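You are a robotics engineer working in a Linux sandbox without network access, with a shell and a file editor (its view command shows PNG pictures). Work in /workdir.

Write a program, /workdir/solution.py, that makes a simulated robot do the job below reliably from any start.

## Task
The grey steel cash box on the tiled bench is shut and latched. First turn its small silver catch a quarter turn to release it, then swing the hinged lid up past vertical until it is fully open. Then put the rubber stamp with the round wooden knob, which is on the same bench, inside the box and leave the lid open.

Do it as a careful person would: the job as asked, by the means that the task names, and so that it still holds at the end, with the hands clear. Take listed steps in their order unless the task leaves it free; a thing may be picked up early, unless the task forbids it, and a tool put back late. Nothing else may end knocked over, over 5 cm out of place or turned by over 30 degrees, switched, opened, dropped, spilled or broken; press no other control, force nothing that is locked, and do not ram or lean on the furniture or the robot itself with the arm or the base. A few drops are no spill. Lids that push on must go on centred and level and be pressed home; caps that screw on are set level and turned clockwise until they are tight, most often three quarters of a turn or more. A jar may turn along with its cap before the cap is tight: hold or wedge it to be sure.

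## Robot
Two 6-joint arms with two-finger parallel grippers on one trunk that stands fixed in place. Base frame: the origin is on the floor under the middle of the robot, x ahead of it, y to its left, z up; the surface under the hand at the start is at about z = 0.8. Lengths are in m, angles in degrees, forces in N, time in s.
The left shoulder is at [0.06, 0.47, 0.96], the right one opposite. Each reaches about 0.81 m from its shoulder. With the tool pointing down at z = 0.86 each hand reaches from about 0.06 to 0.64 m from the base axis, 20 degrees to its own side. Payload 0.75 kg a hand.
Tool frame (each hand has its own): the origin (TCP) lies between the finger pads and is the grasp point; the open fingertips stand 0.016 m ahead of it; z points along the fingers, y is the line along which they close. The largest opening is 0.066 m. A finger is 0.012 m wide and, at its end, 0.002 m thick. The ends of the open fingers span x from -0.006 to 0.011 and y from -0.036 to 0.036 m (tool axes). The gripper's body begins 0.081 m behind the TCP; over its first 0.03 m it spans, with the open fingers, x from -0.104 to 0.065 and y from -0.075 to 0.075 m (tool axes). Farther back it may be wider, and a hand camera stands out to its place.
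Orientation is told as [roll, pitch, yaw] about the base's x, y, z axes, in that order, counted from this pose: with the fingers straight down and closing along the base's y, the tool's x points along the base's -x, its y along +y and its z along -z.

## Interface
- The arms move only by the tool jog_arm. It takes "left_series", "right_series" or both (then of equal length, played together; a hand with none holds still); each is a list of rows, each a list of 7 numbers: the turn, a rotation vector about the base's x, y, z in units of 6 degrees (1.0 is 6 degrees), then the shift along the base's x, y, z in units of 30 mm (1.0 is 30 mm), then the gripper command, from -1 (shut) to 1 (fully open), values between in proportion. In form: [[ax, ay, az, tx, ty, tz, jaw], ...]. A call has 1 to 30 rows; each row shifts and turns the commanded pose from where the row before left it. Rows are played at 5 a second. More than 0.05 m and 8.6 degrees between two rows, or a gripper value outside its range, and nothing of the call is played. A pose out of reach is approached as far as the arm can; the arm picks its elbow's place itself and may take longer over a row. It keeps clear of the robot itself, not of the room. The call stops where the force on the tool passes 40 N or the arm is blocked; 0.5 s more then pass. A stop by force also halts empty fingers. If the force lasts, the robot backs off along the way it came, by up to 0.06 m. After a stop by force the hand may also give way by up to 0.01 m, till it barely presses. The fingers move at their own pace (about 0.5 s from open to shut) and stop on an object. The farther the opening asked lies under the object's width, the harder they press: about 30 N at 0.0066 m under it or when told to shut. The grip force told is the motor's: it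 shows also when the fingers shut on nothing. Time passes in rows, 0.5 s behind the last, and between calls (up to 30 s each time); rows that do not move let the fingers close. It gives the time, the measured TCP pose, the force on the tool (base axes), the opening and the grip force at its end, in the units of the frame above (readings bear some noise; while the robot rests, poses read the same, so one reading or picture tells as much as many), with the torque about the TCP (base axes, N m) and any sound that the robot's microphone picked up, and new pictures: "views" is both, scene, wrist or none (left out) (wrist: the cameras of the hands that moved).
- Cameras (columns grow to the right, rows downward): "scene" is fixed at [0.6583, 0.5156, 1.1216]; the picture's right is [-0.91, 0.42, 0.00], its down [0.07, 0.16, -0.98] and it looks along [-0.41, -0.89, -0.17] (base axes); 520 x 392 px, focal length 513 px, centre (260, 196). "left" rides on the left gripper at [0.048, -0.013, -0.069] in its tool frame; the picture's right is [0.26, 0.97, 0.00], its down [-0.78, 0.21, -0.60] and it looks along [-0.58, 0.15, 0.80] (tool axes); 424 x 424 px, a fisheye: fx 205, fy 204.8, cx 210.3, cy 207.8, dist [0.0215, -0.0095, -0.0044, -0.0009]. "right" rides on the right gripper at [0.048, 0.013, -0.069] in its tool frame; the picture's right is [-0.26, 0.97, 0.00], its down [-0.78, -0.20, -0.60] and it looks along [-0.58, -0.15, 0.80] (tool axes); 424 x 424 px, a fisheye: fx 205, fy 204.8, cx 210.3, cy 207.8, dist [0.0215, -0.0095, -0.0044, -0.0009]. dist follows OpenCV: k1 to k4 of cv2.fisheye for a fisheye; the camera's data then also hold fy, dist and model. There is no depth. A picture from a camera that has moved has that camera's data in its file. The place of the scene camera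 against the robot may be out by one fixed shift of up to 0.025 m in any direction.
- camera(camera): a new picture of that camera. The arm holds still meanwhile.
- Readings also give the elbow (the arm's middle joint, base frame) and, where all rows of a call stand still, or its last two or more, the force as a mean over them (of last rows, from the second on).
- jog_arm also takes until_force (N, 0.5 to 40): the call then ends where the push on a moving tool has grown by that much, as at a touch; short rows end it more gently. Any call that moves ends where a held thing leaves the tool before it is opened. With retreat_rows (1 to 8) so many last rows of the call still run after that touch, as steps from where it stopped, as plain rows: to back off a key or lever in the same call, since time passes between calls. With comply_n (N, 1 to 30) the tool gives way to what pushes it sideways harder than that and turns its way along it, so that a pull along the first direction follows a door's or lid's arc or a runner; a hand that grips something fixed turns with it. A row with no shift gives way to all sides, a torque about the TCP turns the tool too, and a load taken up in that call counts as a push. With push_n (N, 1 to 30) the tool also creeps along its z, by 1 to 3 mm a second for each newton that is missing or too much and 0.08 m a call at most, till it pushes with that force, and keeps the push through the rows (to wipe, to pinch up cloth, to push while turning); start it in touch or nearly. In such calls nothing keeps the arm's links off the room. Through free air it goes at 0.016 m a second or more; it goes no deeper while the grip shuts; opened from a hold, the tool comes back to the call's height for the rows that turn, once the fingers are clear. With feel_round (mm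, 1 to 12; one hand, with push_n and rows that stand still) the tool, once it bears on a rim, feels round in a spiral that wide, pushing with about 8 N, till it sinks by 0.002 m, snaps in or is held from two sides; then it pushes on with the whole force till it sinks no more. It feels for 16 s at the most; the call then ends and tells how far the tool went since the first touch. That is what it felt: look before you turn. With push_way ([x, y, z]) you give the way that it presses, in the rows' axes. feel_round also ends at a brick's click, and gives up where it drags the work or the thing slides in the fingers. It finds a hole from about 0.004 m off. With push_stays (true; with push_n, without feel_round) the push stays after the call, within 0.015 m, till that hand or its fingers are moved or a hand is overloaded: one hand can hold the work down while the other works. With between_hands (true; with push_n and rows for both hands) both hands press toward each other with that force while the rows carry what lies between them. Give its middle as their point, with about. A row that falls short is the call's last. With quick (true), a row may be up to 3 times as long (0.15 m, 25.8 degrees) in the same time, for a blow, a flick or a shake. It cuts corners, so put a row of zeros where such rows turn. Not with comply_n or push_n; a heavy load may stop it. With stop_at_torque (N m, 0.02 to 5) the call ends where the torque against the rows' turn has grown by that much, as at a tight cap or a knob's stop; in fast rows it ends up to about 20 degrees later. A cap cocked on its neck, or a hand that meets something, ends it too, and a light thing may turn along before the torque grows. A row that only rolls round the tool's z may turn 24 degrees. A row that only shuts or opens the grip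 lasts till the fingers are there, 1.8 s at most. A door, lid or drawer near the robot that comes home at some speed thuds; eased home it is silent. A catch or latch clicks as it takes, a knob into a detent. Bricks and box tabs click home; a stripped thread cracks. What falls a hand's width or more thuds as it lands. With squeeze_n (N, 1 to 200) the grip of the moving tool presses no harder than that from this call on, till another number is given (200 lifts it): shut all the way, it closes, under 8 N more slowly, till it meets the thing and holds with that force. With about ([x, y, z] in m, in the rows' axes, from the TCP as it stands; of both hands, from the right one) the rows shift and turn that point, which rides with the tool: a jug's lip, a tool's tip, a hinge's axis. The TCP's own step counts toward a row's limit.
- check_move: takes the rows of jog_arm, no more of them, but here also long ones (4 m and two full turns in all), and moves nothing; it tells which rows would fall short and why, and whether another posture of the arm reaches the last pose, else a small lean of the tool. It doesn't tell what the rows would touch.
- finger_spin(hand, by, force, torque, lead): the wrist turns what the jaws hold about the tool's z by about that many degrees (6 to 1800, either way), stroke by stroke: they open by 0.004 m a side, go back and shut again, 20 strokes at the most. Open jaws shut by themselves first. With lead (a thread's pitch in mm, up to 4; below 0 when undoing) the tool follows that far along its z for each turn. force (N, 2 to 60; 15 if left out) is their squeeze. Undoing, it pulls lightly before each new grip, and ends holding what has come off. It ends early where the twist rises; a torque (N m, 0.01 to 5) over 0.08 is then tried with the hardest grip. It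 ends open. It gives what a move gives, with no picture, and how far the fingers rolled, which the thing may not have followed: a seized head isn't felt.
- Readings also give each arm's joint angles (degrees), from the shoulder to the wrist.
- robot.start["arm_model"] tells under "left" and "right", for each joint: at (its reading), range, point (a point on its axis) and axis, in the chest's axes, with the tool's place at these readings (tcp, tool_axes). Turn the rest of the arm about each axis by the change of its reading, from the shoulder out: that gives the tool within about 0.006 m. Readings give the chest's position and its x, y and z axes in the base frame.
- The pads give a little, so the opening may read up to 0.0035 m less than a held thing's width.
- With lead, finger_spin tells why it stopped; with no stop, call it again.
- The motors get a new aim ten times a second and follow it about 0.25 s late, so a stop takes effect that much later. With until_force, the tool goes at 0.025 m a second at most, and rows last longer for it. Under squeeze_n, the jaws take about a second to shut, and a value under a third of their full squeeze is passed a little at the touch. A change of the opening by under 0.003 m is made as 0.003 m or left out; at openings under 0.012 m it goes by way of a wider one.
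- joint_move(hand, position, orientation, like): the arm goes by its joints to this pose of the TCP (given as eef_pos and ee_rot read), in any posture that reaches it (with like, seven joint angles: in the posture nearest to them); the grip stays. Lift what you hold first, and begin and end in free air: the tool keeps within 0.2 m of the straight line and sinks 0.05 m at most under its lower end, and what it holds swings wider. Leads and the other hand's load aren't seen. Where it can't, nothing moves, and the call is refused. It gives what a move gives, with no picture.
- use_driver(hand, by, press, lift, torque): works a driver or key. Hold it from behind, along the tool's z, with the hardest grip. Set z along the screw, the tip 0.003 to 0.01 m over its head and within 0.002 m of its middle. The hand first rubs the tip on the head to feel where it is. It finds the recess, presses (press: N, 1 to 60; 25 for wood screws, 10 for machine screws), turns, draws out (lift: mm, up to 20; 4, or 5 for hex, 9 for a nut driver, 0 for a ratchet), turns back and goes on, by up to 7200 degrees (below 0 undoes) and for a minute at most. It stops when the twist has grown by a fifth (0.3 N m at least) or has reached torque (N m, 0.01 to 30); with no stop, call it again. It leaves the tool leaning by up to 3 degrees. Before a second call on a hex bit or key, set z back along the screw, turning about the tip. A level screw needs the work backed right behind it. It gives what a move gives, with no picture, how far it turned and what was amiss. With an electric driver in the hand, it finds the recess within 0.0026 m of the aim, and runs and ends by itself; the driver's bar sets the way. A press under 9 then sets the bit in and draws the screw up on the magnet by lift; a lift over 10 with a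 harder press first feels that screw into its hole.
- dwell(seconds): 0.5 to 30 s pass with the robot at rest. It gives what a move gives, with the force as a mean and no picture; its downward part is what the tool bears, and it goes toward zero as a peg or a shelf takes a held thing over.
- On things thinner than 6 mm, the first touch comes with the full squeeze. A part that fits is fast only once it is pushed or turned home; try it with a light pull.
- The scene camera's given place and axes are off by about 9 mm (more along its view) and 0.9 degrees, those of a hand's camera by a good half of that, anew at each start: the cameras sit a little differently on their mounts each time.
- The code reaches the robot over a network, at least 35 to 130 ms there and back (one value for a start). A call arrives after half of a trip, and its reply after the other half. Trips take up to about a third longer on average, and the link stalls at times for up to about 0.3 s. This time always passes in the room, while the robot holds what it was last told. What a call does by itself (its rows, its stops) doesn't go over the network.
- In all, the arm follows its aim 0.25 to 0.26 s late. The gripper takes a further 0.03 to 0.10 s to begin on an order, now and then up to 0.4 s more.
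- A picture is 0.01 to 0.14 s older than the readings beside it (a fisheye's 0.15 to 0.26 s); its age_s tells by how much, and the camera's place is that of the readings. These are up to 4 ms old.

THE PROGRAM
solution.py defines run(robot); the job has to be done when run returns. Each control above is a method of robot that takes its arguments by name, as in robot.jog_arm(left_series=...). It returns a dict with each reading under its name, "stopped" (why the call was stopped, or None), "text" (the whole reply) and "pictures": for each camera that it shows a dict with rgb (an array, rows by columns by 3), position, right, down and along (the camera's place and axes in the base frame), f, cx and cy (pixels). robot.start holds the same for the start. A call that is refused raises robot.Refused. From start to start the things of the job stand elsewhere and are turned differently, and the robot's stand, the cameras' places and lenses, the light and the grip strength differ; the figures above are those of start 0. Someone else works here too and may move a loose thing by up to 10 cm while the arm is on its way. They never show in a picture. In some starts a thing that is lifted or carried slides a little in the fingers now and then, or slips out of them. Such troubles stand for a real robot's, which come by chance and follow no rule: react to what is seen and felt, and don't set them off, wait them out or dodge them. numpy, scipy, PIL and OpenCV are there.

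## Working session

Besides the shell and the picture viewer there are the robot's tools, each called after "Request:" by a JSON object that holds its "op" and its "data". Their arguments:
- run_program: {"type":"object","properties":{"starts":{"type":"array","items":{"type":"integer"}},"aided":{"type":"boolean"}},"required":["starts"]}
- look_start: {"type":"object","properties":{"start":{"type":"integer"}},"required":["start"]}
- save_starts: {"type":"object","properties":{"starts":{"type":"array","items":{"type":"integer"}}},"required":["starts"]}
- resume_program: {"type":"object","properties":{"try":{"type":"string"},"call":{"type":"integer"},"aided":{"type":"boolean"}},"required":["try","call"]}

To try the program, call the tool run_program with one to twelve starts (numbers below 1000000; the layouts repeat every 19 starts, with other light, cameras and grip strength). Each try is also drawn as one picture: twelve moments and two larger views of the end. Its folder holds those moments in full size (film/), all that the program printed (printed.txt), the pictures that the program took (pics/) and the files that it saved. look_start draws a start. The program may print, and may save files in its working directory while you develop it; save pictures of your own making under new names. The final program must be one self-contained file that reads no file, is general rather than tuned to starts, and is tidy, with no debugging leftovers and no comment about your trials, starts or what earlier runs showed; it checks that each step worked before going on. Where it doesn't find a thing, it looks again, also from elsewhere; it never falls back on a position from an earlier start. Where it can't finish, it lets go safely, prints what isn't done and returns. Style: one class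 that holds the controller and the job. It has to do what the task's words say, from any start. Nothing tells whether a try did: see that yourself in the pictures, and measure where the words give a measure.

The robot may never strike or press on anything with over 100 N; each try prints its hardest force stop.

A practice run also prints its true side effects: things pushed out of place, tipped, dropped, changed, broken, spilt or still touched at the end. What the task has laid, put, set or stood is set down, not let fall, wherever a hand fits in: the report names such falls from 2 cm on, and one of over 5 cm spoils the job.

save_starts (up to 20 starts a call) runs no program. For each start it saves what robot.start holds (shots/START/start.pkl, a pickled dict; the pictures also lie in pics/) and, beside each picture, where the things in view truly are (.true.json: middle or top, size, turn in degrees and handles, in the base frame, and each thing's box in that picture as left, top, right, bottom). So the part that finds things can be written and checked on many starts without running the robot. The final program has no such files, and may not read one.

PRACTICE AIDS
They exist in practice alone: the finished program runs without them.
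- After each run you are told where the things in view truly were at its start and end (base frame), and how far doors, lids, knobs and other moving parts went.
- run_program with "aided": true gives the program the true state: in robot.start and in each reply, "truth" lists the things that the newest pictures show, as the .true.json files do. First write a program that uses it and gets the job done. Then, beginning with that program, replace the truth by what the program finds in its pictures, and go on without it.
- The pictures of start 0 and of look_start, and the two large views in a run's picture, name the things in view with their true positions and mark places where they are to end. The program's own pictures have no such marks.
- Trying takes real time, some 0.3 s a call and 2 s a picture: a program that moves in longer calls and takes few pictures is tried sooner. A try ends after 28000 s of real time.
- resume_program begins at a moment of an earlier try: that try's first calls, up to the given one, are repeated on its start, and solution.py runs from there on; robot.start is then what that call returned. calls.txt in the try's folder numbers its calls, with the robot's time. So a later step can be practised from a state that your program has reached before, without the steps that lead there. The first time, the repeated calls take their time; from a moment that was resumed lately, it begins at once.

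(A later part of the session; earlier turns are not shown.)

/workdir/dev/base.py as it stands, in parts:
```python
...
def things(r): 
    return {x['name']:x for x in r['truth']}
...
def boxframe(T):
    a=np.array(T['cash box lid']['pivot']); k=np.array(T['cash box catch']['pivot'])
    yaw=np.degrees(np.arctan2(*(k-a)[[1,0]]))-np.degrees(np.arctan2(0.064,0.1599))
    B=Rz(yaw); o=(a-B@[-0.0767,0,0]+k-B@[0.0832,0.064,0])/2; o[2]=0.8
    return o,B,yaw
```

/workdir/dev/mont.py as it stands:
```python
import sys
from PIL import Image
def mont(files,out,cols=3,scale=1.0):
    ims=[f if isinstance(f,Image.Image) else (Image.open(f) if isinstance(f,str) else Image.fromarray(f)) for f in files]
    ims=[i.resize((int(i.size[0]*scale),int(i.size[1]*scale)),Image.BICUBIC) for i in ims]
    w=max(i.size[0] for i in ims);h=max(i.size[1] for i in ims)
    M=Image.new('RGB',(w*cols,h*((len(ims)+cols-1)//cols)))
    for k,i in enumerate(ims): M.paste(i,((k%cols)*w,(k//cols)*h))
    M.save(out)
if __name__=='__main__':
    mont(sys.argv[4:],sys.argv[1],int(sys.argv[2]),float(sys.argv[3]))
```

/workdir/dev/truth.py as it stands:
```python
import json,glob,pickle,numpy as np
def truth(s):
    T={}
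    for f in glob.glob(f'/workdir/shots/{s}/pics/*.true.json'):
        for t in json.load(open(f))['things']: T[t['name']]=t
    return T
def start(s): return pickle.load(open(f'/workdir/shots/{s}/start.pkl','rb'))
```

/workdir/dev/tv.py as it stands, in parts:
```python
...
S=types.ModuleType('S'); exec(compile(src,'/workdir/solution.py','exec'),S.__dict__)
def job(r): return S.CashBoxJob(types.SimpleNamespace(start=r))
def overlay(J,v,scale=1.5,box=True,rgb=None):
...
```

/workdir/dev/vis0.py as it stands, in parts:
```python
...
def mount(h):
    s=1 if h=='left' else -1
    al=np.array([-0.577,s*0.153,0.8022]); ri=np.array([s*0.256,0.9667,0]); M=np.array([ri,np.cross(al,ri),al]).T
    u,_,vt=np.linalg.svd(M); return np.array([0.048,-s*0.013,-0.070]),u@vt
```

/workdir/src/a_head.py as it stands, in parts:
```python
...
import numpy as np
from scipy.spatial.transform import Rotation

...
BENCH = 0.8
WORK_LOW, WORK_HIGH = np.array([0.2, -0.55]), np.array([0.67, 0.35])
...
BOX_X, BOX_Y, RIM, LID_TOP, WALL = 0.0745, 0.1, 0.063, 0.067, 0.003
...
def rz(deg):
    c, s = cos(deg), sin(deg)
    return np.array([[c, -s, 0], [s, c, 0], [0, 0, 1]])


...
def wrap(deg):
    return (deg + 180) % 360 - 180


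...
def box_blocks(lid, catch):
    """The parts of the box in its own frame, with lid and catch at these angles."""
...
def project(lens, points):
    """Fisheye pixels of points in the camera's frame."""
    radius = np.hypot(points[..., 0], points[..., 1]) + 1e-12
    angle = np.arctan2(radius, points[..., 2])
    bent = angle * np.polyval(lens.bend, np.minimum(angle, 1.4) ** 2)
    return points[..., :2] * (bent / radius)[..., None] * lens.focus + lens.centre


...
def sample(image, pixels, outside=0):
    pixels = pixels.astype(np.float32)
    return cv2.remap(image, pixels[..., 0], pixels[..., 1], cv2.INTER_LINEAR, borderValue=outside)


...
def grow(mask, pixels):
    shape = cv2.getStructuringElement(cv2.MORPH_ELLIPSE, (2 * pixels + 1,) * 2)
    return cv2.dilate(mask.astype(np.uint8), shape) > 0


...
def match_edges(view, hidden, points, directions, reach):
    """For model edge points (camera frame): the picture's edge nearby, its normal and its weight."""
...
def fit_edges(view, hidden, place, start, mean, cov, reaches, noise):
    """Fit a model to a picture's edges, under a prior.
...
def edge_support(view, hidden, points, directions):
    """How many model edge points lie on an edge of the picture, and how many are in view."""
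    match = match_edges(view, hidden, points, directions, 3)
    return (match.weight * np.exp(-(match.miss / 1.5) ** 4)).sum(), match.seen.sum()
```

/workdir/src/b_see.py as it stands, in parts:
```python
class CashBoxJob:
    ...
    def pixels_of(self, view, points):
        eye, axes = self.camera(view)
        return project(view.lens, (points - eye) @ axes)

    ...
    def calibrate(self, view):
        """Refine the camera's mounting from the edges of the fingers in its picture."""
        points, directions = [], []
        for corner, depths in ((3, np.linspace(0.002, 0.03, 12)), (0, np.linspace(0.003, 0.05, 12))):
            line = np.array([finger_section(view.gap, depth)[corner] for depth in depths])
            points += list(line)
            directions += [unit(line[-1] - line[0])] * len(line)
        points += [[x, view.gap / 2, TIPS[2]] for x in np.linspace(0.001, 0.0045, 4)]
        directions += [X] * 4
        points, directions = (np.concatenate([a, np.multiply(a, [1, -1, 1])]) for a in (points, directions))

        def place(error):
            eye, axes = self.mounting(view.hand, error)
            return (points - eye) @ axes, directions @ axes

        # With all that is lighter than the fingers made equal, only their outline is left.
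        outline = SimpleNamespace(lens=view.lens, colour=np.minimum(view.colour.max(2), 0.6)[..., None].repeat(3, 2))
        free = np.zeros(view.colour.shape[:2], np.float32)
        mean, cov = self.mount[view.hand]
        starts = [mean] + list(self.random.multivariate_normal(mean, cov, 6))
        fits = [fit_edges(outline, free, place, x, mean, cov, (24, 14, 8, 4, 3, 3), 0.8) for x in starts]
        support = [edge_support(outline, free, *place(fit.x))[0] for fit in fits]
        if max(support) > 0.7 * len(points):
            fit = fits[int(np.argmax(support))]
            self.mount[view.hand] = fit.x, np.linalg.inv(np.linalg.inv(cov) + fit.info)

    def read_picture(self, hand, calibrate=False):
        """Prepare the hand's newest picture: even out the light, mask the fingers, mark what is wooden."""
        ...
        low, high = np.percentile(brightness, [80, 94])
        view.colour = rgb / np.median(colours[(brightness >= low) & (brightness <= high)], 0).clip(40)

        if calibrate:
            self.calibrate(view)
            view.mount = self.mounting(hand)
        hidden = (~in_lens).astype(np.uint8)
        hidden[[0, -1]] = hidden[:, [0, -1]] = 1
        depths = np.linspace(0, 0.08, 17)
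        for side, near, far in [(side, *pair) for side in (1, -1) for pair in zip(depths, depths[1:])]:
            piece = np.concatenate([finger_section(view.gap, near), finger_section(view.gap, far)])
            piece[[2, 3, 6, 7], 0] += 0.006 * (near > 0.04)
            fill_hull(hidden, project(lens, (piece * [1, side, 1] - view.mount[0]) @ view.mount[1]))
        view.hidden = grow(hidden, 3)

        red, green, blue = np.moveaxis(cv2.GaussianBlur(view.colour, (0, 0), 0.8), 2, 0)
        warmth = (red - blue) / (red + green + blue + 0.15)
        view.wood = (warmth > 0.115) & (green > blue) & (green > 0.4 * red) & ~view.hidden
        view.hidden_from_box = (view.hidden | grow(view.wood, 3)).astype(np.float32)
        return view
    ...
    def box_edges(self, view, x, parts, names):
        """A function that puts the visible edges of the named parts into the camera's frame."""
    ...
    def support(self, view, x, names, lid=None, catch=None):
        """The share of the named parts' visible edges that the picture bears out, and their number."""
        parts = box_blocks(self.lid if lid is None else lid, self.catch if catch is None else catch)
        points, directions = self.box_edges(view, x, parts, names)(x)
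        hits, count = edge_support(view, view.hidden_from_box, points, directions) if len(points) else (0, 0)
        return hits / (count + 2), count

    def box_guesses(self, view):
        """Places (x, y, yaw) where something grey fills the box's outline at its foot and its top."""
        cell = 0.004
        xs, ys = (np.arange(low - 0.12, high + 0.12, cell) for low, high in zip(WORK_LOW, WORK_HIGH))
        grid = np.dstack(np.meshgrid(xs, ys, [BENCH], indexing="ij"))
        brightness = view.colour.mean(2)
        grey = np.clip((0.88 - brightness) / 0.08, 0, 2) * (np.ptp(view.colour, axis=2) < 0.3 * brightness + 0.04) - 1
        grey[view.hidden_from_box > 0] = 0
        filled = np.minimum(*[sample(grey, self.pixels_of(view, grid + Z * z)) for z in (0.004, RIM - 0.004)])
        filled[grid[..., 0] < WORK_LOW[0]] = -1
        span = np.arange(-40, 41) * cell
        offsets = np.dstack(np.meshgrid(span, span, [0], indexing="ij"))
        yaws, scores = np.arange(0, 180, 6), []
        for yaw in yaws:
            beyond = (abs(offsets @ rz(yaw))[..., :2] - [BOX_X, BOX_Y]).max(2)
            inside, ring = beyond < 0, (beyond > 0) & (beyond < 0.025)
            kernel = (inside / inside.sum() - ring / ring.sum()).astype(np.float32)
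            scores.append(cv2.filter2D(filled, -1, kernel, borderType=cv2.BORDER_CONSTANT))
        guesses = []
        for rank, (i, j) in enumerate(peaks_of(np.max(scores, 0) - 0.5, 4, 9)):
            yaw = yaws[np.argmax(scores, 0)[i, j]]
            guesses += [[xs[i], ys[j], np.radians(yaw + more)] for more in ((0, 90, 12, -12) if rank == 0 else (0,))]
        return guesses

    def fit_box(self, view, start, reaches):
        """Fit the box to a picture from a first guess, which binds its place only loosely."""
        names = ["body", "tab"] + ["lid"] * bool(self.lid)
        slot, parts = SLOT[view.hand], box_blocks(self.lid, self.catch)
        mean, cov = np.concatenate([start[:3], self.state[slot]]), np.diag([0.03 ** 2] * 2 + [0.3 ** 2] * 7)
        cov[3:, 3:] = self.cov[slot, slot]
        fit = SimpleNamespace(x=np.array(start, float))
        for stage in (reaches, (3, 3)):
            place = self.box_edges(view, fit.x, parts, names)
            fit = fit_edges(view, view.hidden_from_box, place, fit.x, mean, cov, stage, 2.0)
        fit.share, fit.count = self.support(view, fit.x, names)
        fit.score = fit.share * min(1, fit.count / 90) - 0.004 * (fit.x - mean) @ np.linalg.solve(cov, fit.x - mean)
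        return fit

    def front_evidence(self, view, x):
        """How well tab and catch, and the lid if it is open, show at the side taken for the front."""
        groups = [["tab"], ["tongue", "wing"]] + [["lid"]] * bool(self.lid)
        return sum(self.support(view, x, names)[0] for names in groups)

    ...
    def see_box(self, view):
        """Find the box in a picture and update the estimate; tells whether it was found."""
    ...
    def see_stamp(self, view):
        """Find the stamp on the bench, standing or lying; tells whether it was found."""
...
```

View /workdir/pics/a.png

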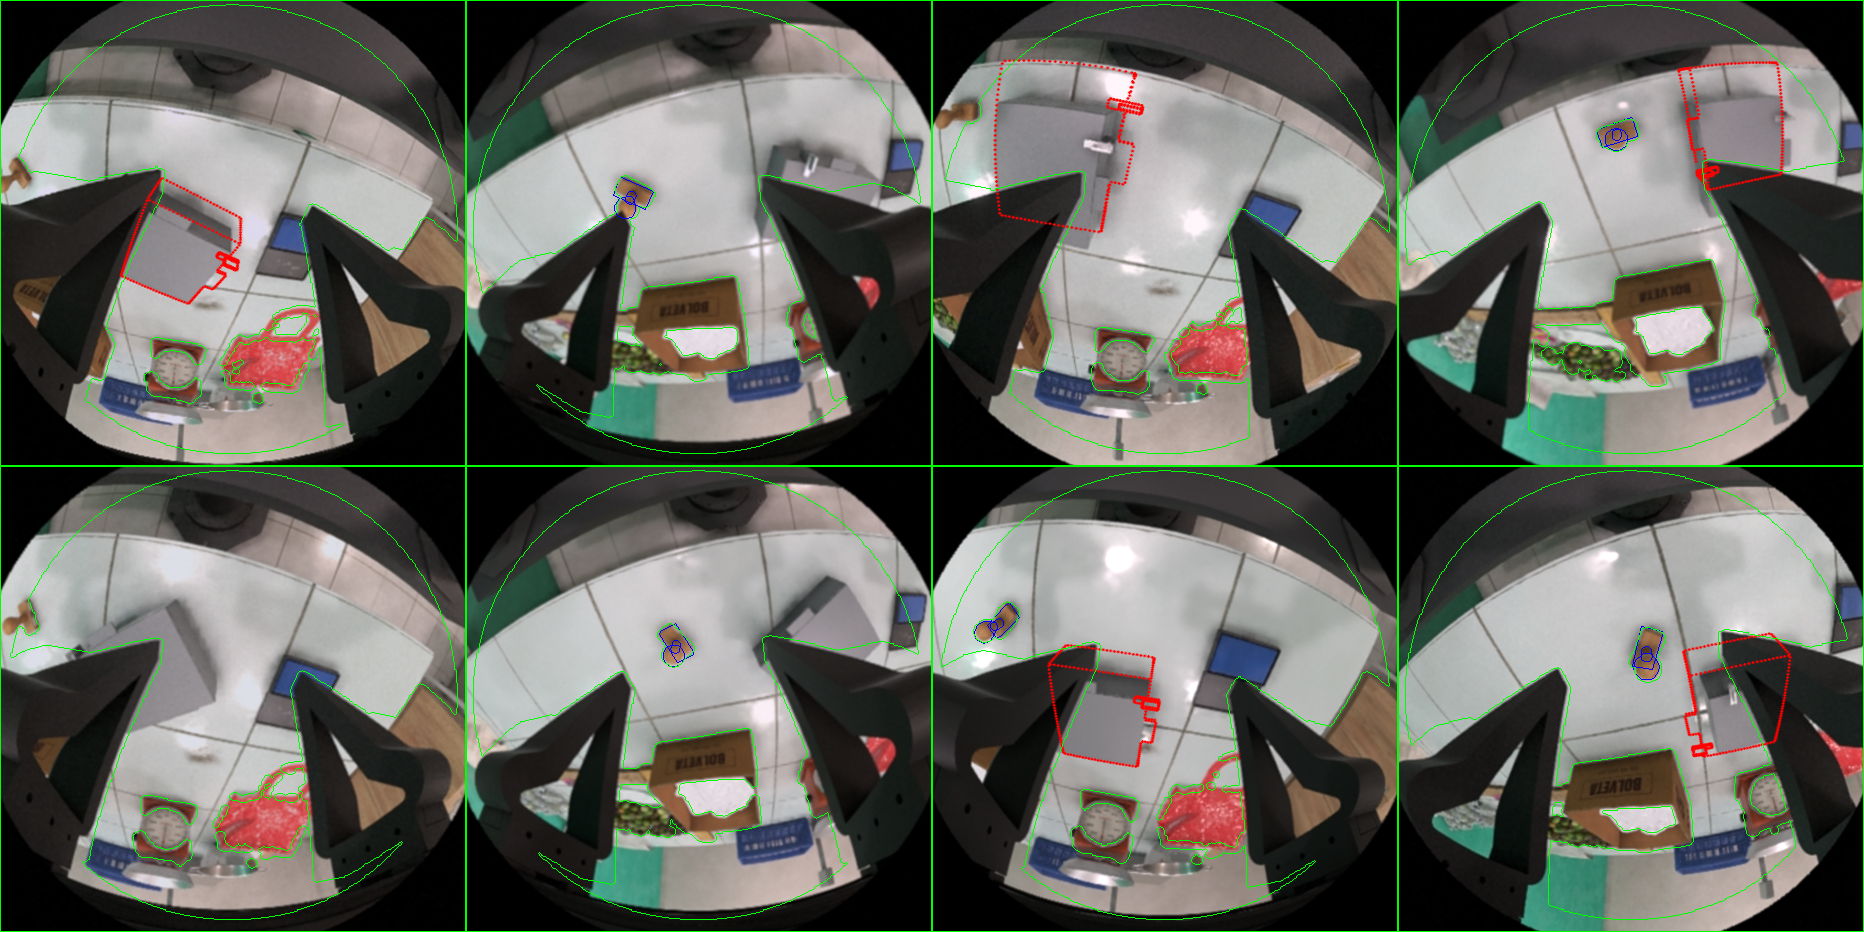

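```bash
cd /workdir/src && python - <<'E'
s=open('b_see.py').read()
s=s.replace('''        # With all that is lighter than the fingers made equal, only their outline is left.
        outline = SimpleNamespace(lens=view.lens, colour=np.minimum(view.colour.max(2), 0.6)[..., None].repeat(3, 2))
''','').replace('fit_edges(outline,','fit_edges(view,').replace('edge_support(outline,','edge_support(view,')
s=s.replace("piece[[2, 3, 6, 7], 0] += 0.006 * (near > 0.04)","piece[[2, 3, 6, 7], 0] += 0.003 * (near > 0.04)").replace("np.linspace(0, 0.08, 17)","np.linspace(0, 0.07, 15)")
open('b_see.py','w').write(s)
E
cat > /workdir/dev/t2.py <<'E'
from tv import *
P,E=pickle.load(open('/workdir/dev/fingercal.pkl','rb'))
ims=[]
for f in sorted(glob.glob('/workdir/runs/00[34]_start*/log.pkl')):
    s=int(f.split('start')[1].split('/')[0]); L=pickle.load(open(f,'rb')); J=job(L[0]); T=truth(s)
    for h in S.SIDE:
        J.read_picture(h,True); e=J.mount[h][0]-E[(s,h)]; print('mount',(e[:3]*1000).round(1),np.degrees(e[3:]).round(1))
    for r in L[1:]:
        for h in r['pictures']:
            if h=='scene': continue
            J.now=r; T.update(things(r)); o,B,yaw=boxframe(T); v=J.read_picture(h,r.get('tag')=='survey'); t=time.time(); J.stamp=None
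            ok=J.see_box(v); t2=time.time(); st=J.see_stamp(v); x=J.state[np.r_[0:3,S.SLOT[h]]]
            print(s,h[0],r.get('tag'),'box',ok and (((J.state[:2]-o[:2])*1000).round(),round(S.wrap(np.degrees(J.state[2])-yaw)),np.round(J.support(v,x,['body','tab']),2),round(J.front_evidence(v,x),2),(x[3:6]*1000).round(),np.degrees(x[6:]).round()),'stamp',st and (((J.stamp.origin-T['rubber stamp']['centre'])[:2]*1000).round(),J.stamp.upright,round(J.stamp.score,2)),np.round(t2-t,1))
            if s in(1,5) and r.get('tag')!='park': ims.append(overlay(J,v,1.1))
mont(ims[0:9:2][:4]+ims[9::2][:4],'/workdir/pics/a.png',4,1)
E
cd /workdir/dev && python t2.py | sed 's/np.float64//g; s/array//g; s/np.float32//g; s/[][(),]//g; s/  */ /g'
```

```text
mount -0. 0.2 0. 0.1 0. 0. 
mount -0. 0.1 0.3 0. -0. 0.
0 l None box False stamp False 0.2
0 l None box 3. -5. 0 0.89 123. 1.59 0. 0. 6. -1. 1. 0. stamp False 0.2
0 l None box 2. -4. -1 0.83 128. 1.3 0. -0. 4. -1. 2. -0. stamp False 0.1
0 l None box 2. -4. -1 0.65 111. 1.25 0. -0. 3. -1. 2. -1. stamp False 0.3
0 l None box 2. -4. -1 0.77 104. 1.22 0. -0. 2. -1. 2. -1. stamp -0. -8. True 0.8 0.0
0 l None box 1. -3. 0 0.82 113. 1.75 1. -1. 1. -1. 2. -1. stamp False 0.0
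0 l None box 1. -4. -1 0.79 136. 1.41 1. -0. 1. -2. 2. 1. stamp -4. -8. True 0.75 0.0
0 l None box 1. -4. 0 0.9 142. 1.29 1. 2. -3. 0. 3. 1. stamp -3. 2. True 0.79 0.0Traceback (most recent call last):
  File "/workdir/dev/t2.py", line 11, in <module>
    J.now=r; T.update(things(r)); o,B,yaw=boxframe(T); v=J.read_picture(h,r.get('tag')=='survey'); t=time.time(); J.stamp=None
                                                         ~~~~~~~~~~~~~~^^^^^^^^^^^^^^^^^^^^^^^^^^
  File "/workdir/solution.py", line 394, in read_picture
  File "/workdir/solution.py", line 314, in reading
KeyError: 'left_ee_rot'
```

View /workdir/pics/a.png

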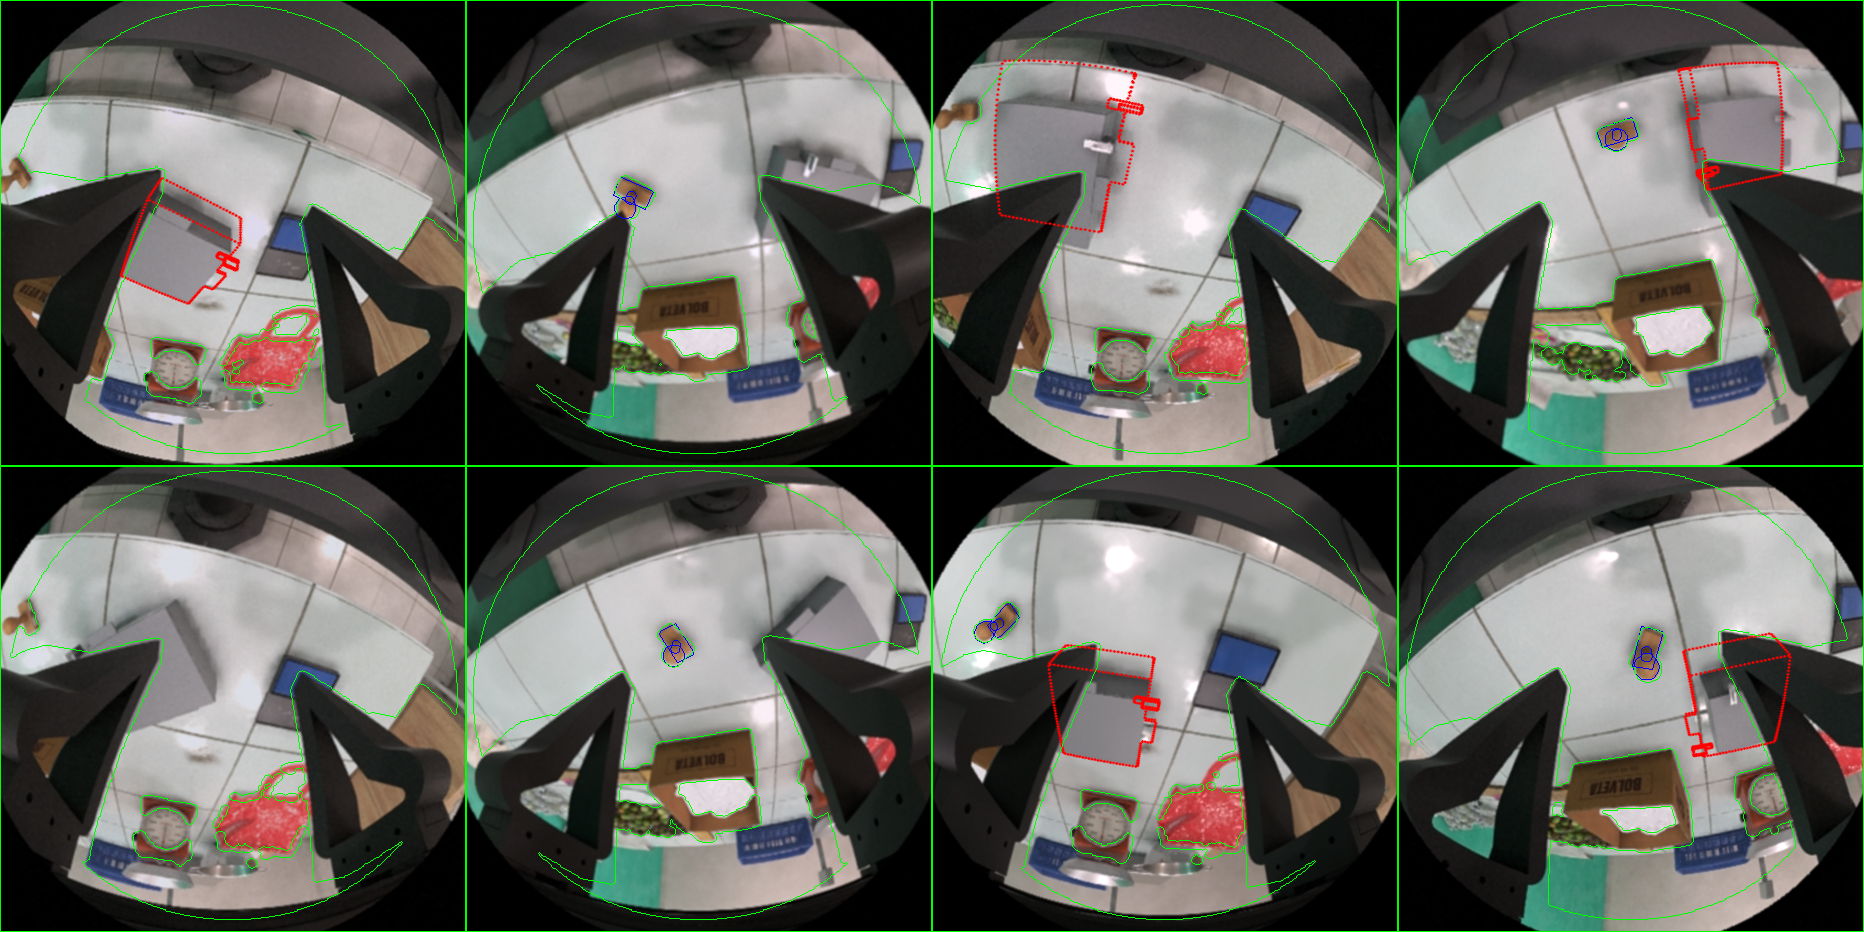

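```bash
cd /workdir/dev && sed -i "s/if h=='scene': continue/if h=='scene' or h+'_ee_rot' not in r: continue/; s/print('mount'.*$/pass/" t2.py && python t2.py | sed 's/np.float64//g; s/array//g; s/np.float32//g; s/[][(),]//g; s/  */ /g; s/\. / /g' | tail -n +9
```

```text
1 r park box False stamp 9 -13 True 0.74 0.2
1 l survey box False stamp -3 11 True 0.67 0.2
1 l box box -3 -9 -1 0.79 157 1.47 0 0 2 -2 2 -0 stamp -6 -14 True 0.75 0.2
1 l catch box -6 -8 -3 0.88 154 1.46 -0 -2 1 -2 1 -3 stamp -18 -7 True 0.74 0.0
1 l catch box -4 -6 -3 0.87 160 1.4 -1 -3 2 -2 1 -3 stamp -18 -14 True 0.73 0.0
1 l catch box -4 -6 -3 0.77 161 1.66 -1 -3 2 -1 0 -3 stamp 402 78 False 0.65 0.1
1 l catch box -4 -6 -3 0.81 139 1.66 -1 -3 2 -1 0 -3 stamp False 0.1
1 l up box -3 -6 -3 0.82 133 1.59 -2 -3 2 -1 0 -3 stamp False 0.1
1 r stamp box 2 -1 0 0.96 135 0.0 -1 -3 -2 1 2 -3 stamp 1 3 True 0.76 0.1
1 r stamp box 1 -1 0 0.94 138 0.0 -1 -3 2 1 3 -2 stamp 0 3 True 0.76 0.1
10 r park box False stamp 324 -178 True 0.76 0.2
10 l survey box False stamp -5 -15 True 0.67 0.2
10 l box box 8 1 2 0.75 190 1.12 0 0 4 1 -2 -0 stamp 14 -12 True 0.66 0.2
10 l catch box 4 2 2 0.76 154 1.32 2 -1 1 1 -3 1 stamp 11 -6 True 0.65 0.0
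10 l catch box 4 2 2 0.75 164 1.12 2 -1 0 1 -2 0 stamp 9 -9 True 0.63 0.0
10 l catch box 4 3 2 0.74 134 1.51 2 -2 0 1 -2 0 stamp False 0.0
10 l catch box 5 3 2 0.82 122 1.59 2 -2 0 1 -3 -0 stamp False 0.0
10 l up box 5 3 1 0.78 133 1.45 1 -2 0 1 -3 0 stamp False 0.0
10 r stamp box 4 3 0 0.92 178 0.88 -0 -1 2 3 0 2 stamp 5 6 True 0.72 0.0
10 r stamp box 3 2 0 0.85 151 0.8 1 -1 7 1 -1 1 stamp 4 4 True 0.75 0.0
2 l park box False stamp False 0.3
2 r survey box False stamp -9 -0 True 0.77 0.2
2 r box box 10 4 -1 0.81 190 1.56 0 0 5 -0 -2 0 stamp False 0.2
2 r catch box 15 -4 -6 0.83 161 1.62 1 2 1 0 -2 -5 stamp False 0.0
2 r catch box 14 -4 -6 0.82 159 1.5 2 2 1 0 -2 -5 stamp False 0.1
2 r catch box 14 -4 -6 0.82 103 1.14 2 2 1 -0 -2 -5 stamp False 0.1
2 r catch box 14 -4 -6 0.84 183 1.24 1 2 1 -0 -2 -5 stamp False 0.1
2 r up box 14 -4 -6 0.74 181 1.21 2 2 1 -0 -2 -5 stamp False 0.1
2 r stamp box 10 1 -2 0.82 144 0.75 -1 -1 2 -1 -0 -1 stamp 3 3 True 0.72 0.1
2 r stamp box 10 -0 -2 0.79 154 0.47 -1 2 3 -0 -1 1 stamp 3 1 True 0.74 0.1
3 r park box False stamp 278 -231 True 0.8 0.2
3 l survey box False stamp 13 -5 True 0.78 0.2
3 l box box 15 -2 2 0.83 201 1.43 0 0 6 -1 1 0 stamp 22 -6 True 0.76 0.2
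3 l catch box False stamp 6 -2 True 0.74 0.3
3 l catch box False stamp False 0.3
3 l catch box 1 -40 2 0.55 94 0.38 -0 0 4 -0 2 0 stamp 3 -5 True 0.78 0.3
3 l catch box False stamp 289 -194 False 0.72 0.3
3 l up box 4 -51 1 0.55 97 0.57 0 0 3 -1 2 -0 stamp 6 -4 True 0.53 0.2
3 r stamp box -17 21 5 0.91 185 1.56 0 -0 0 0 -0 -0 stamp -2 10 True 0.74 0.3
3 r stamp box -10 13 3 0.87 160 1.15 0 2 2 0 1 2 stamp 5 9 True 0.77 0.1
5 r park box False stamp 10 -24 True 0.74 0.1
5 l survey box False stamp 248 110 True 0.62 0.2
5 l box box 11 4 -1 0.84 191 1.11 0 0 4 -2 -0 0 stamp 10 1 True 0.6 0.2
5 l catch box 8 1 -4 0.96 56 1.62 1 -0 4 -2 -0 -2 stamp 244 140 False 0.6 0.2
5 l catch box False stamp 266 90 False 0.63 0.3
5 l catch box False stamp -12 10 True 0.69 0.1
5 l catch box False stamp 241 114 True 0.69 0.1
5 l up box False stamp 245 117 True 0.57 0.1
5 r stamp box -2 -21 3 0.9 81 1.07 0 0 1 -1 -1 -0 stamp 12 -3 True 0.73 0.2
5 r stamp box False stamp 5 5 True 0.69 0.2
7 l park box False stamp False 0.2
7 r survey box 4 -1 -5 0.93 145 1.75 0 0 3 -4 -4 0 stamp 215 -24 True 0.67 0.2
7 r box box 4 -3 -4 0.62 157 0.96 0 0 5 -2 -5 2 stamp 193 19 False 0.66 0.2
7 r catch box 3 0 -2 0.88 146 1.67 -1 -0 0 -3 -3 5 stamp -8 0 True 0.68 0.0
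7 r catch box 3 0 -2 0.87 142 1.46 -1 -0 0 -2 -3 5 stamp 252 7 False 0.59 0.0
7 r catch box 3 0 -2 0.87 117 1.42 -0 -1 -0 -2 -3 5 stamp False 0.0
7 r catch box 3 0 -2 0.85 177 1.4 -0 -0 -1 -2 -3 4 stamp False 0.0
7 r up box 3 0 -2 0.81 175 1.49 -0 -0 -1 -2 -3 4 stamp -9 -6 True 0.8 0.1
7 r stamp box 1 1 0 0.73 77 1.2 -1 -1 0 -4 -1 7 stamp 1 2 True 0.73 0.2
7 r stamp box False stamp -2 -5 True 0.68 0.2
```

```bash
cd /workdir/dev && cat > t3.py <<'E'
from tv import *
ims=[]
for s in (1,2,3,10):
    L=pickle.load(open(f'/workdir/runs/004_start{s}/log.pkl','rb')); J=job(L[0]); T=truth(s); o,B,yaw=boxframe(T)
    for h in S.SIDE: J.read_picture(h,True)
    r=L[2]; h=list(r['pictures'])[0]; J.now=r; v=J.read_picture(h,True)
    best=None
    for g in J.box_guesses(v):
        f=J.fit_box(v,np.concatenate([g,np.zeros(6)]),(14,10,7,4))
        print(s,((g[:2]-o[:2])*1000).round(),round(S.wrap(2*(np.degrees(g[2])-yaw))/2),'->',((f.x[:2]-o[:2])*1000).round(),round(S.wrap(np.degrees(f.x[2])-yaw)),np.round([f.share,f.count,f.score,J.front_evidence(v,f.x)],2))
        if best is None or f.score>best.score: best=f
    J.state[np.r_[0:3,S.SLOT[h]]]=best.x; J.box_known=True; ims.append(overlay(J,v,2)[0:500,100:700])
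mont(ims,'/workdir/pics/a.png',2,1)
E
python t3.py
```

```text
1 [-30.  20.] -89 -> [-27.   6.] -91 [5.60e-01 2.04e+02 5.60e-01 1.80e-01]
1 [-30.  20.] 1 -> [-41.  34.] 0 [  0.47 180.     0.47   0.84]
1 [-30.  20.] -77 -> [-39.   7.] -82 [  0.24 159.     0.23   0.32]
1 [-30.  20.] 79 -> [-28.   6.] -91 [5.60e-01 2.04e+02 5.60e-01 1.80e-01]
1 [34. 20.] -89 -> [15.  9.] -84 [  0.33 208.     0.31   0.51]
2 [-34.  11.] 88 -> [-29.   1.] -92 [  0.32 207.     0.32   0.22]
2 [-34.  11.] -2 -> [-28.  23.] -13 [3.7e-01 2.2e+02 3.4e-01 1.6e-01]
2 [-34.  11.] -80 -> [-22.  27.] -78 [  0.29 155.     0.28   0.41]
2 [-34.  11.] 76 -> [-36.   9.] -105 [2.20e-01 2.05e+02 2.20e-01 1.90e-01]
2 [ -2. -33.] 88 -> [ -2. -34.] -90 [4.3e-01 1.7e+02 4.3e-01 1.5e-01]
2 [-242.  327.] -14 -> [-214.  337.] 146 [ 0.49 99.    0.47  0.  ]
3 [12. 38.] 87 -> [56. 35.] -96 [  0.47 161.     0.45   0.72]
3 [12. 38.] -3 -> [ 2. 33.] -1 [  0.43 184.     0.43   0.32]
3 [12. 38.] -81 -> [26. 31.] -87 [  0.33 195.     0.33   0.81]
3 [12. 38.] 75 -> [58. 39.] -99 [  0.47 162.     0.44   0.76]
3 [-20.  14.] -3 -> [-69.  13.] -180 [  0.42 197.     0.36   0.31]
3 [ 12. -46.] 87 -> [ 45. -71.] -91 [  0.3  214.     0.28   0.  ]
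10 [-63.   3.] 80 -> [-42. -15.] -94 [3.30e-01 2.14e+02 3.10e-01 5.00e-02]
10 [-63.   3.] -10 -> [-53.   8.] -7 [  0.25 210.     0.25   0.67]
10 [-63.   3.] -88 -> [-48. -22.] -83 [  0.39 214.     0.37   0.24]
10 [-63.   3.] 68 -> [-52. -13.] -109 [2.40e-01 2.14e+02 2.40e-01 3.00e-02]
10 [-35.  11.] 20 -> [-34.  18.] 17 [  0.33 190.     0.33   0.57]
10 [21.  7.] 80 -> [29.  2.] -110 [  0.34 214.     0.33   0.5 ]
10 [ -31. -357.] -76 -> [ -39. -347.] -86 [ 0.24 64.    0.17  1.23]
```

View /workdir/pics/a.png

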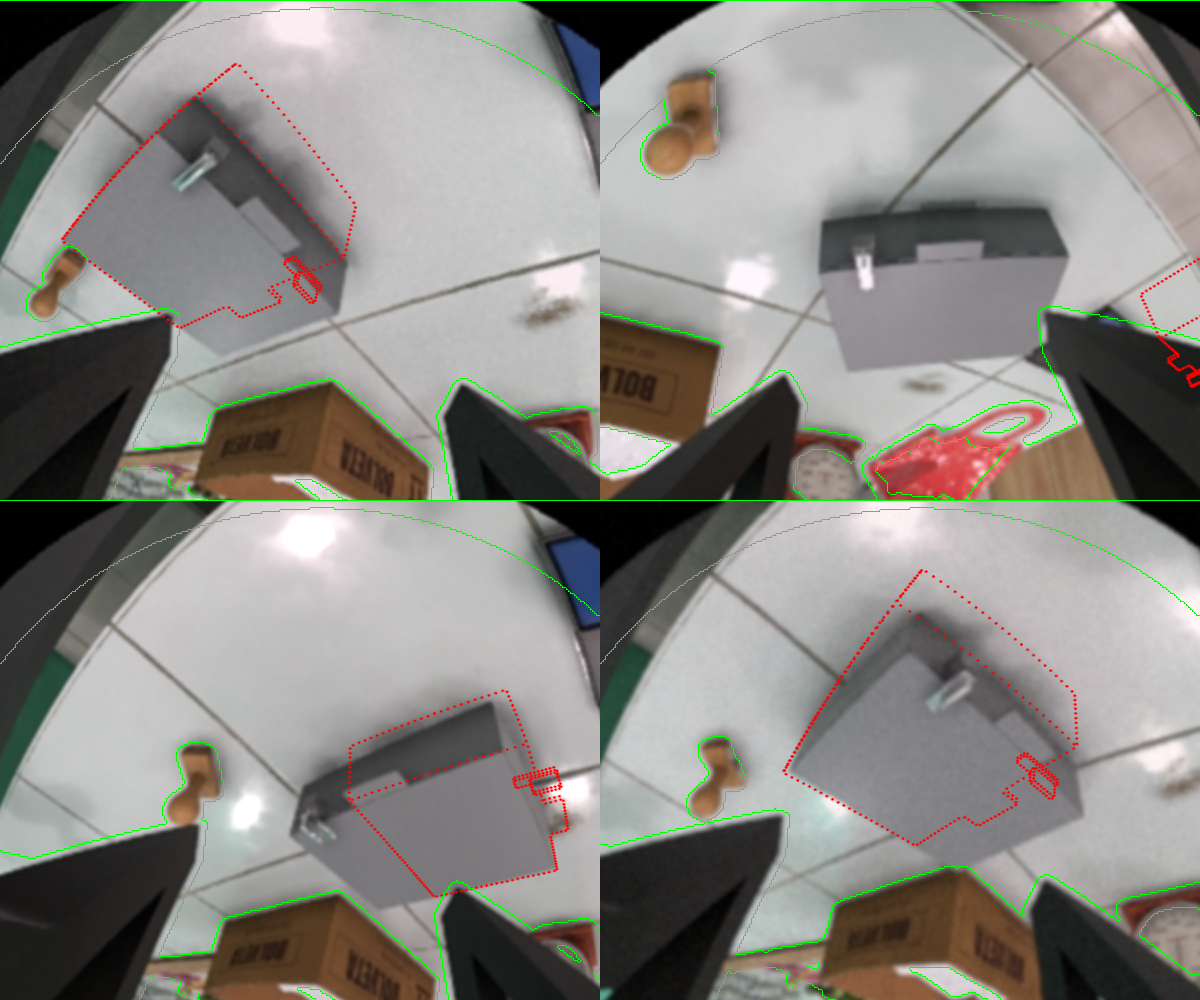

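```bash
cd /workdir/dev && cat > t3.py <<'E'
from tv import *
ims=[]
old=S.peaks_of; oldf=cv2.filter2D
def pk(sc,*a): ims.append(np.clip((sc+.5)*120,0,255).astype(np.uint8)); return old(sc,*a)
def f2(a,d,k,**kw):
    global last; last=a,k; return oldf(a,d,k,**kw)
S.peaks_of=pk; cv2.filter2D=f2
for s in (1,2):
    L=pickle.load(open(f'/workdir/runs/004_start{s}/log.pkl','rb')); J=job(L[0]); T=truth(s); o,B,yaw=boxframe(T)
    r=L[2]; h=list(r['pictures'])[0]; J.now=r; v=J.read_picture(h,True)
    print(J.box_guesses(v)[0],o,np.radians(yaw)); ims.append(((last[0]+1)*127).astype(np.uint8)); ims.append((last[1]/abs(last[1]).max()*127+127).astype(np.uint8))
mont(ims,'/workdir/pics/a.png',3,1.3)
E
python t3.py
```

```text
[np.float64(0.34000000000000025), np.float64(-0.03799999999999948), np.float64(0.0)] [ 0.37395456 -0.05816993  0.8       ] 1.5576642965404524
[np.float64(0.43600000000000033), np.float64(0.04200000000000059), np.float64(2.199114857512855)] [0.46976805 0.0306592  0.8       ] -2.474990307791279
```

View /workdir/pics/a.png

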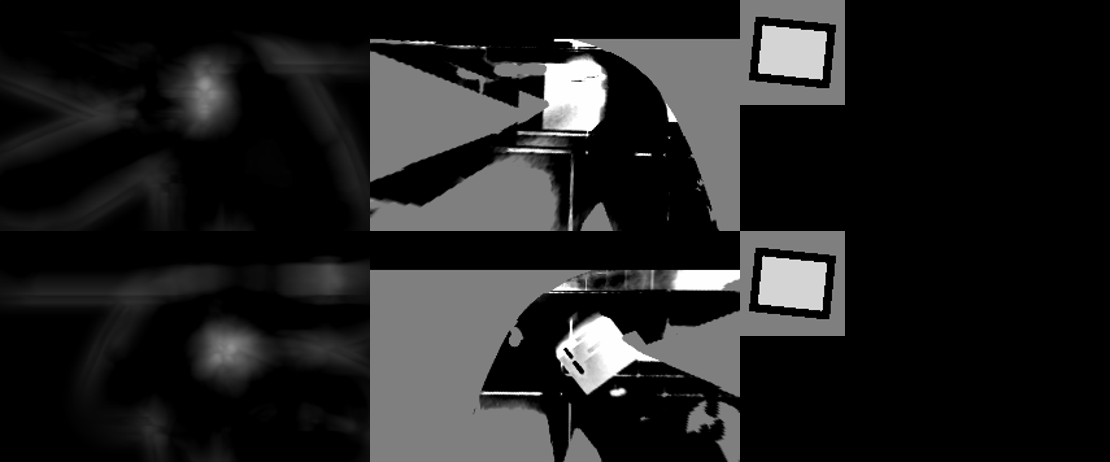

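```bash
cd /workdir/src && python - <<'E'
s=open('b_see.py').read()
a=s.index('    def box_guesses'); b=s.index('    def fit_box')
s=s[:a]+'''    def box_guesses(self, view):
        """Places (x, y, yaw) where something grey fills the box's footprint and has edges round its top."""
        cell = 0.004
        xs, ys = (np.arange(low - 0.12, high + 0.12, cell) for low, high in zip(WORK_LOW, WORK_HIGH))
        grid = np.dstack(np.meshgrid(xs, ys, [BENCH], indexing="ij"))
        foot, top = self.pixels_of(view, grid + Z * 0.004), self.pixels_of(view, grid + Z * RIM)
        brightness = view.colour.mean(2)
        grey = np.clip((0.88 - brightness) / 0.08, 0, 2) * (np.ptp(view.colour, axis=2) < 0.3 * brightness + 0.04) - 1
        grey[view.hidden_from_box > 0] = 0
        filled = np.minimum(sample(grey, foot), sample(grey, top))
        filled[grid[..., 0] < WORK_LOW[0]] = -1
        slopes = np.dstack(np.gradient(sample(brightness, top)))
        slopes[grow(sample(view.hidden_from_box, top, 1), 1)] = 0
        span = np.arange(-36, 37) * cell
        offsets = np.dstack(np.meshgrid(span, span, [0], indexing="ij"))

        def mean_over(image, region):
            kernel = (region / region.sum()).astype(np.float32)
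            return cv2.filter2D(image.astype(np.float32), -1, kernel, borderType=cv2.BORDER_CONSTANT)

        yaws, scores = np.arange(0, 180, 5), []
        for yaw in yaws:
            beyond = abs(offsets @ rz(yaw))[..., :2] - [BOX_X, BOX_Y]
            across = abs(slopes @ rz(yaw)[:2, :2])
            score = mean_over(filled, beyond.max(2) < 0) - 0.3 * mean_over(filled, abs(beyond.max(2) - 0.012) < 0.012)
            for axis in (0, 1):
                edges = np.clip((across[..., axis] - 2 * across[..., 1 - axis]) / 0.04, 0, 1)
                side = (abs(beyond[..., axis]) < cell) & (beyond[..., 1 - axis] < 0)
                score += 0.7 * mean_over(cv2.dilate(edges, np.ones((3, 3))), side)
            scores.append(score)
        scores = np.array(scores)
        tops = (scores == maximum_filter(scores, (5, 7, 7), mode=("wrap", "nearest", "nearest"))) & (scores > 0.6)
        best = sorted(np.argwhere(tops), key=lambda index: -scores[tuple(index)])[:8]
        return [[xs[i], ys[j], np.radians(yaws[k])] for k, i, j in best]

'''+s[b:]
open('b_see.py','w').write(s)
s=open('a_head.py').read()
s=s.replace("from scipy.spatial","from scipy.ndimage import maximum_filter\nfrom scipy.spatial")
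open('a_head.py','w').write(s)
E
cd /workdir/dev && cat > t3.py <<'E'
from tv import *
for f in sorted(glob.glob('/workdir/runs/00[34]_start*/log.pkl')):
    s=int(f.split('start')[1].split('/')[0]); L=pickle.load(open(f,'rb')); J=job(L[0]); T=truth(s); out=[]
    for h in S.SIDE: J.read_picture(h,True)
    for r in L[1:]:
        for h in r['pictures']:
            if h=='scene' or h+'_ee_rot' not in r or r.get('tag')=='park': continue
            J.now=r; T.update(things(r)); o,B,yaw=boxframe(T); v=J.read_picture(h); good=[];bad=[]
            for i,g in enumerate(J.box_guesses(v)):
              for a in (0,np.pi):
                f=J.fit_box(v,np.concatenate([np.add(g,[0,0,a]),np.zeros(6)]),(14,10,7,4))
                ok=np.linalg.norm(f.x[:2]-o[:2])<0.03 and abs(S.wrap(2*(np.degrees(f.x[2])-yaw))/2)<9
                (good if ok else bad).append((round(f.score,2),i,int(f.count)))
            out.append('%s %s/%s'%((r.get('tag') or '-')[:2],'%.2f#%d,%d'%max(good) if good else '--','%.2f'%max(bad)[0] if bad else '--'))
    print(s,' | '.join(out))
E
python t3.py
```

```text
0 - 0.91#1,161/0.46 | - 0.88#1,123/0.60 | - 0.85#1,127/0.51 | - 0.39#4,93/0.62 | - --/0.55 | - 0.33#2,108/0.67 | - 0.39#0,133/0.42 | - 0.89#6,142/0.54
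1 su 0.92#0,215/0.57 | bo 0.78#0,157/0.45 | ca 0.85#0,156/0.51 | ca 0.88#0,160/0.69 | ca 0.76#0,160/0.47 | ca 0.49#0,113/0.44 | up 0.76#0,146/0.55 | st 0.95#2,135/0.85 | st 0.78#1,137/0.72
10 su 0.84#0,218/0.46 | bo 0.74#0,190/0.51 | ca 0.77#0,154/0.36 | ca 0.78#1,152/0.47 | ca 0.43#0,139/0.50 | ca 0.34#0,118/0.35 | up 0.74#0,132/0.49 | st 0.91#0,178/0.43 | st 0.84#5,149/0.66
2 su 0.91#0,182/0.54 | bo 0.80#0,190/0.46 | ca 0.82#0,160/0.33 | ca 0.82#1,159/0.34 | ca 0.82#0,103/0.38 | ca 0.81#0,182/0.44 | up 0.76#0,181/0.56 | st 0.69#2,142/0.47 | st 0.66#1,142/0.67
3 su 0.86#1,217/0.44 | bo 0.82#0,201/0.46 | ca 0.31#0,59/0.32 | ca 0.26#0,47/0.27 | ca 0.34#1,48/0.42 | ca 0.72#1,83/0.56 | up 0.91#1,98/0.54 | st 0.91#0,185/0.57 | st 0.88#0,136/0.53
5 su 0.88#0,171/0.54 | bo 0.84#0,192/0.54 | ca 0.32#0,58/0.54 | ca --/0.32 | ca --/-- | ca --/-- | up --/-- | st 0.61#5,81/0.63 | st --/--
7 su 0.91#0,145/0.62 | bo 0.84#0,145/0.57 | ca 0.87#1,146/0.53 | ca 0.87#1,142/0.54 | ca --/0.39 | ca 0.86#1,177/0.61 | up 0.81#1,175/0.49 | st --/0.46 | st --/--
```

```bash
cd /workdir/dev && cat > t4.py <<'E'
from tv import *
ims=[]
for s,idx in ((10,(3,5)),(2,(4,8))):
    L=pickle.load(open(f'/workdir/runs/004_start{s}/log.pkl','rb')); J=job(L[0]); T=truth(s)
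    for h in S.SIDE: J.read_picture(h,True)
    for i,r in enumerate(L):
        if i<2: continue
        for h in r['pictures']:
            J.now=r; v=J.read_picture(h); J.see_box(v)
            if i in idx:
                sc=2.4; im=cv2.resize((np.clip(v.colour*230,0,255)).astype(np.uint8),None,fx=sc,fy=sc,interpolation=cv2.INTER_CUBIC)
                x=J.state[np.r_[0:3,S.SLOT[h]]]; P,D=J.box_edges(v,x,S.box_blocks(0,0),['body','tab','tongue','wing'])(x); m=S.match_edges(v,v.hidden_from_box,P,D,3); uv=S.project(v.lens,P)
                for u,w,ms,se in zip(uv,m.weight,m.miss,m.seen):
                    if se: cv2.circle(im,tuple(np.round(((u+.5)*sc-.5)*16).astype(int).tolist()),14,(0,0,255) if w<0.6 else (255,0,0) if abs(ms)>1.2 else (0,255,0),-1,cv2.LINE_AA,4)
                ims.append(im[30:560,100:960])
mont(ims,'/workdir/pics/a.png',2,1)
E
python t4.py
```

```text
(no output)
```

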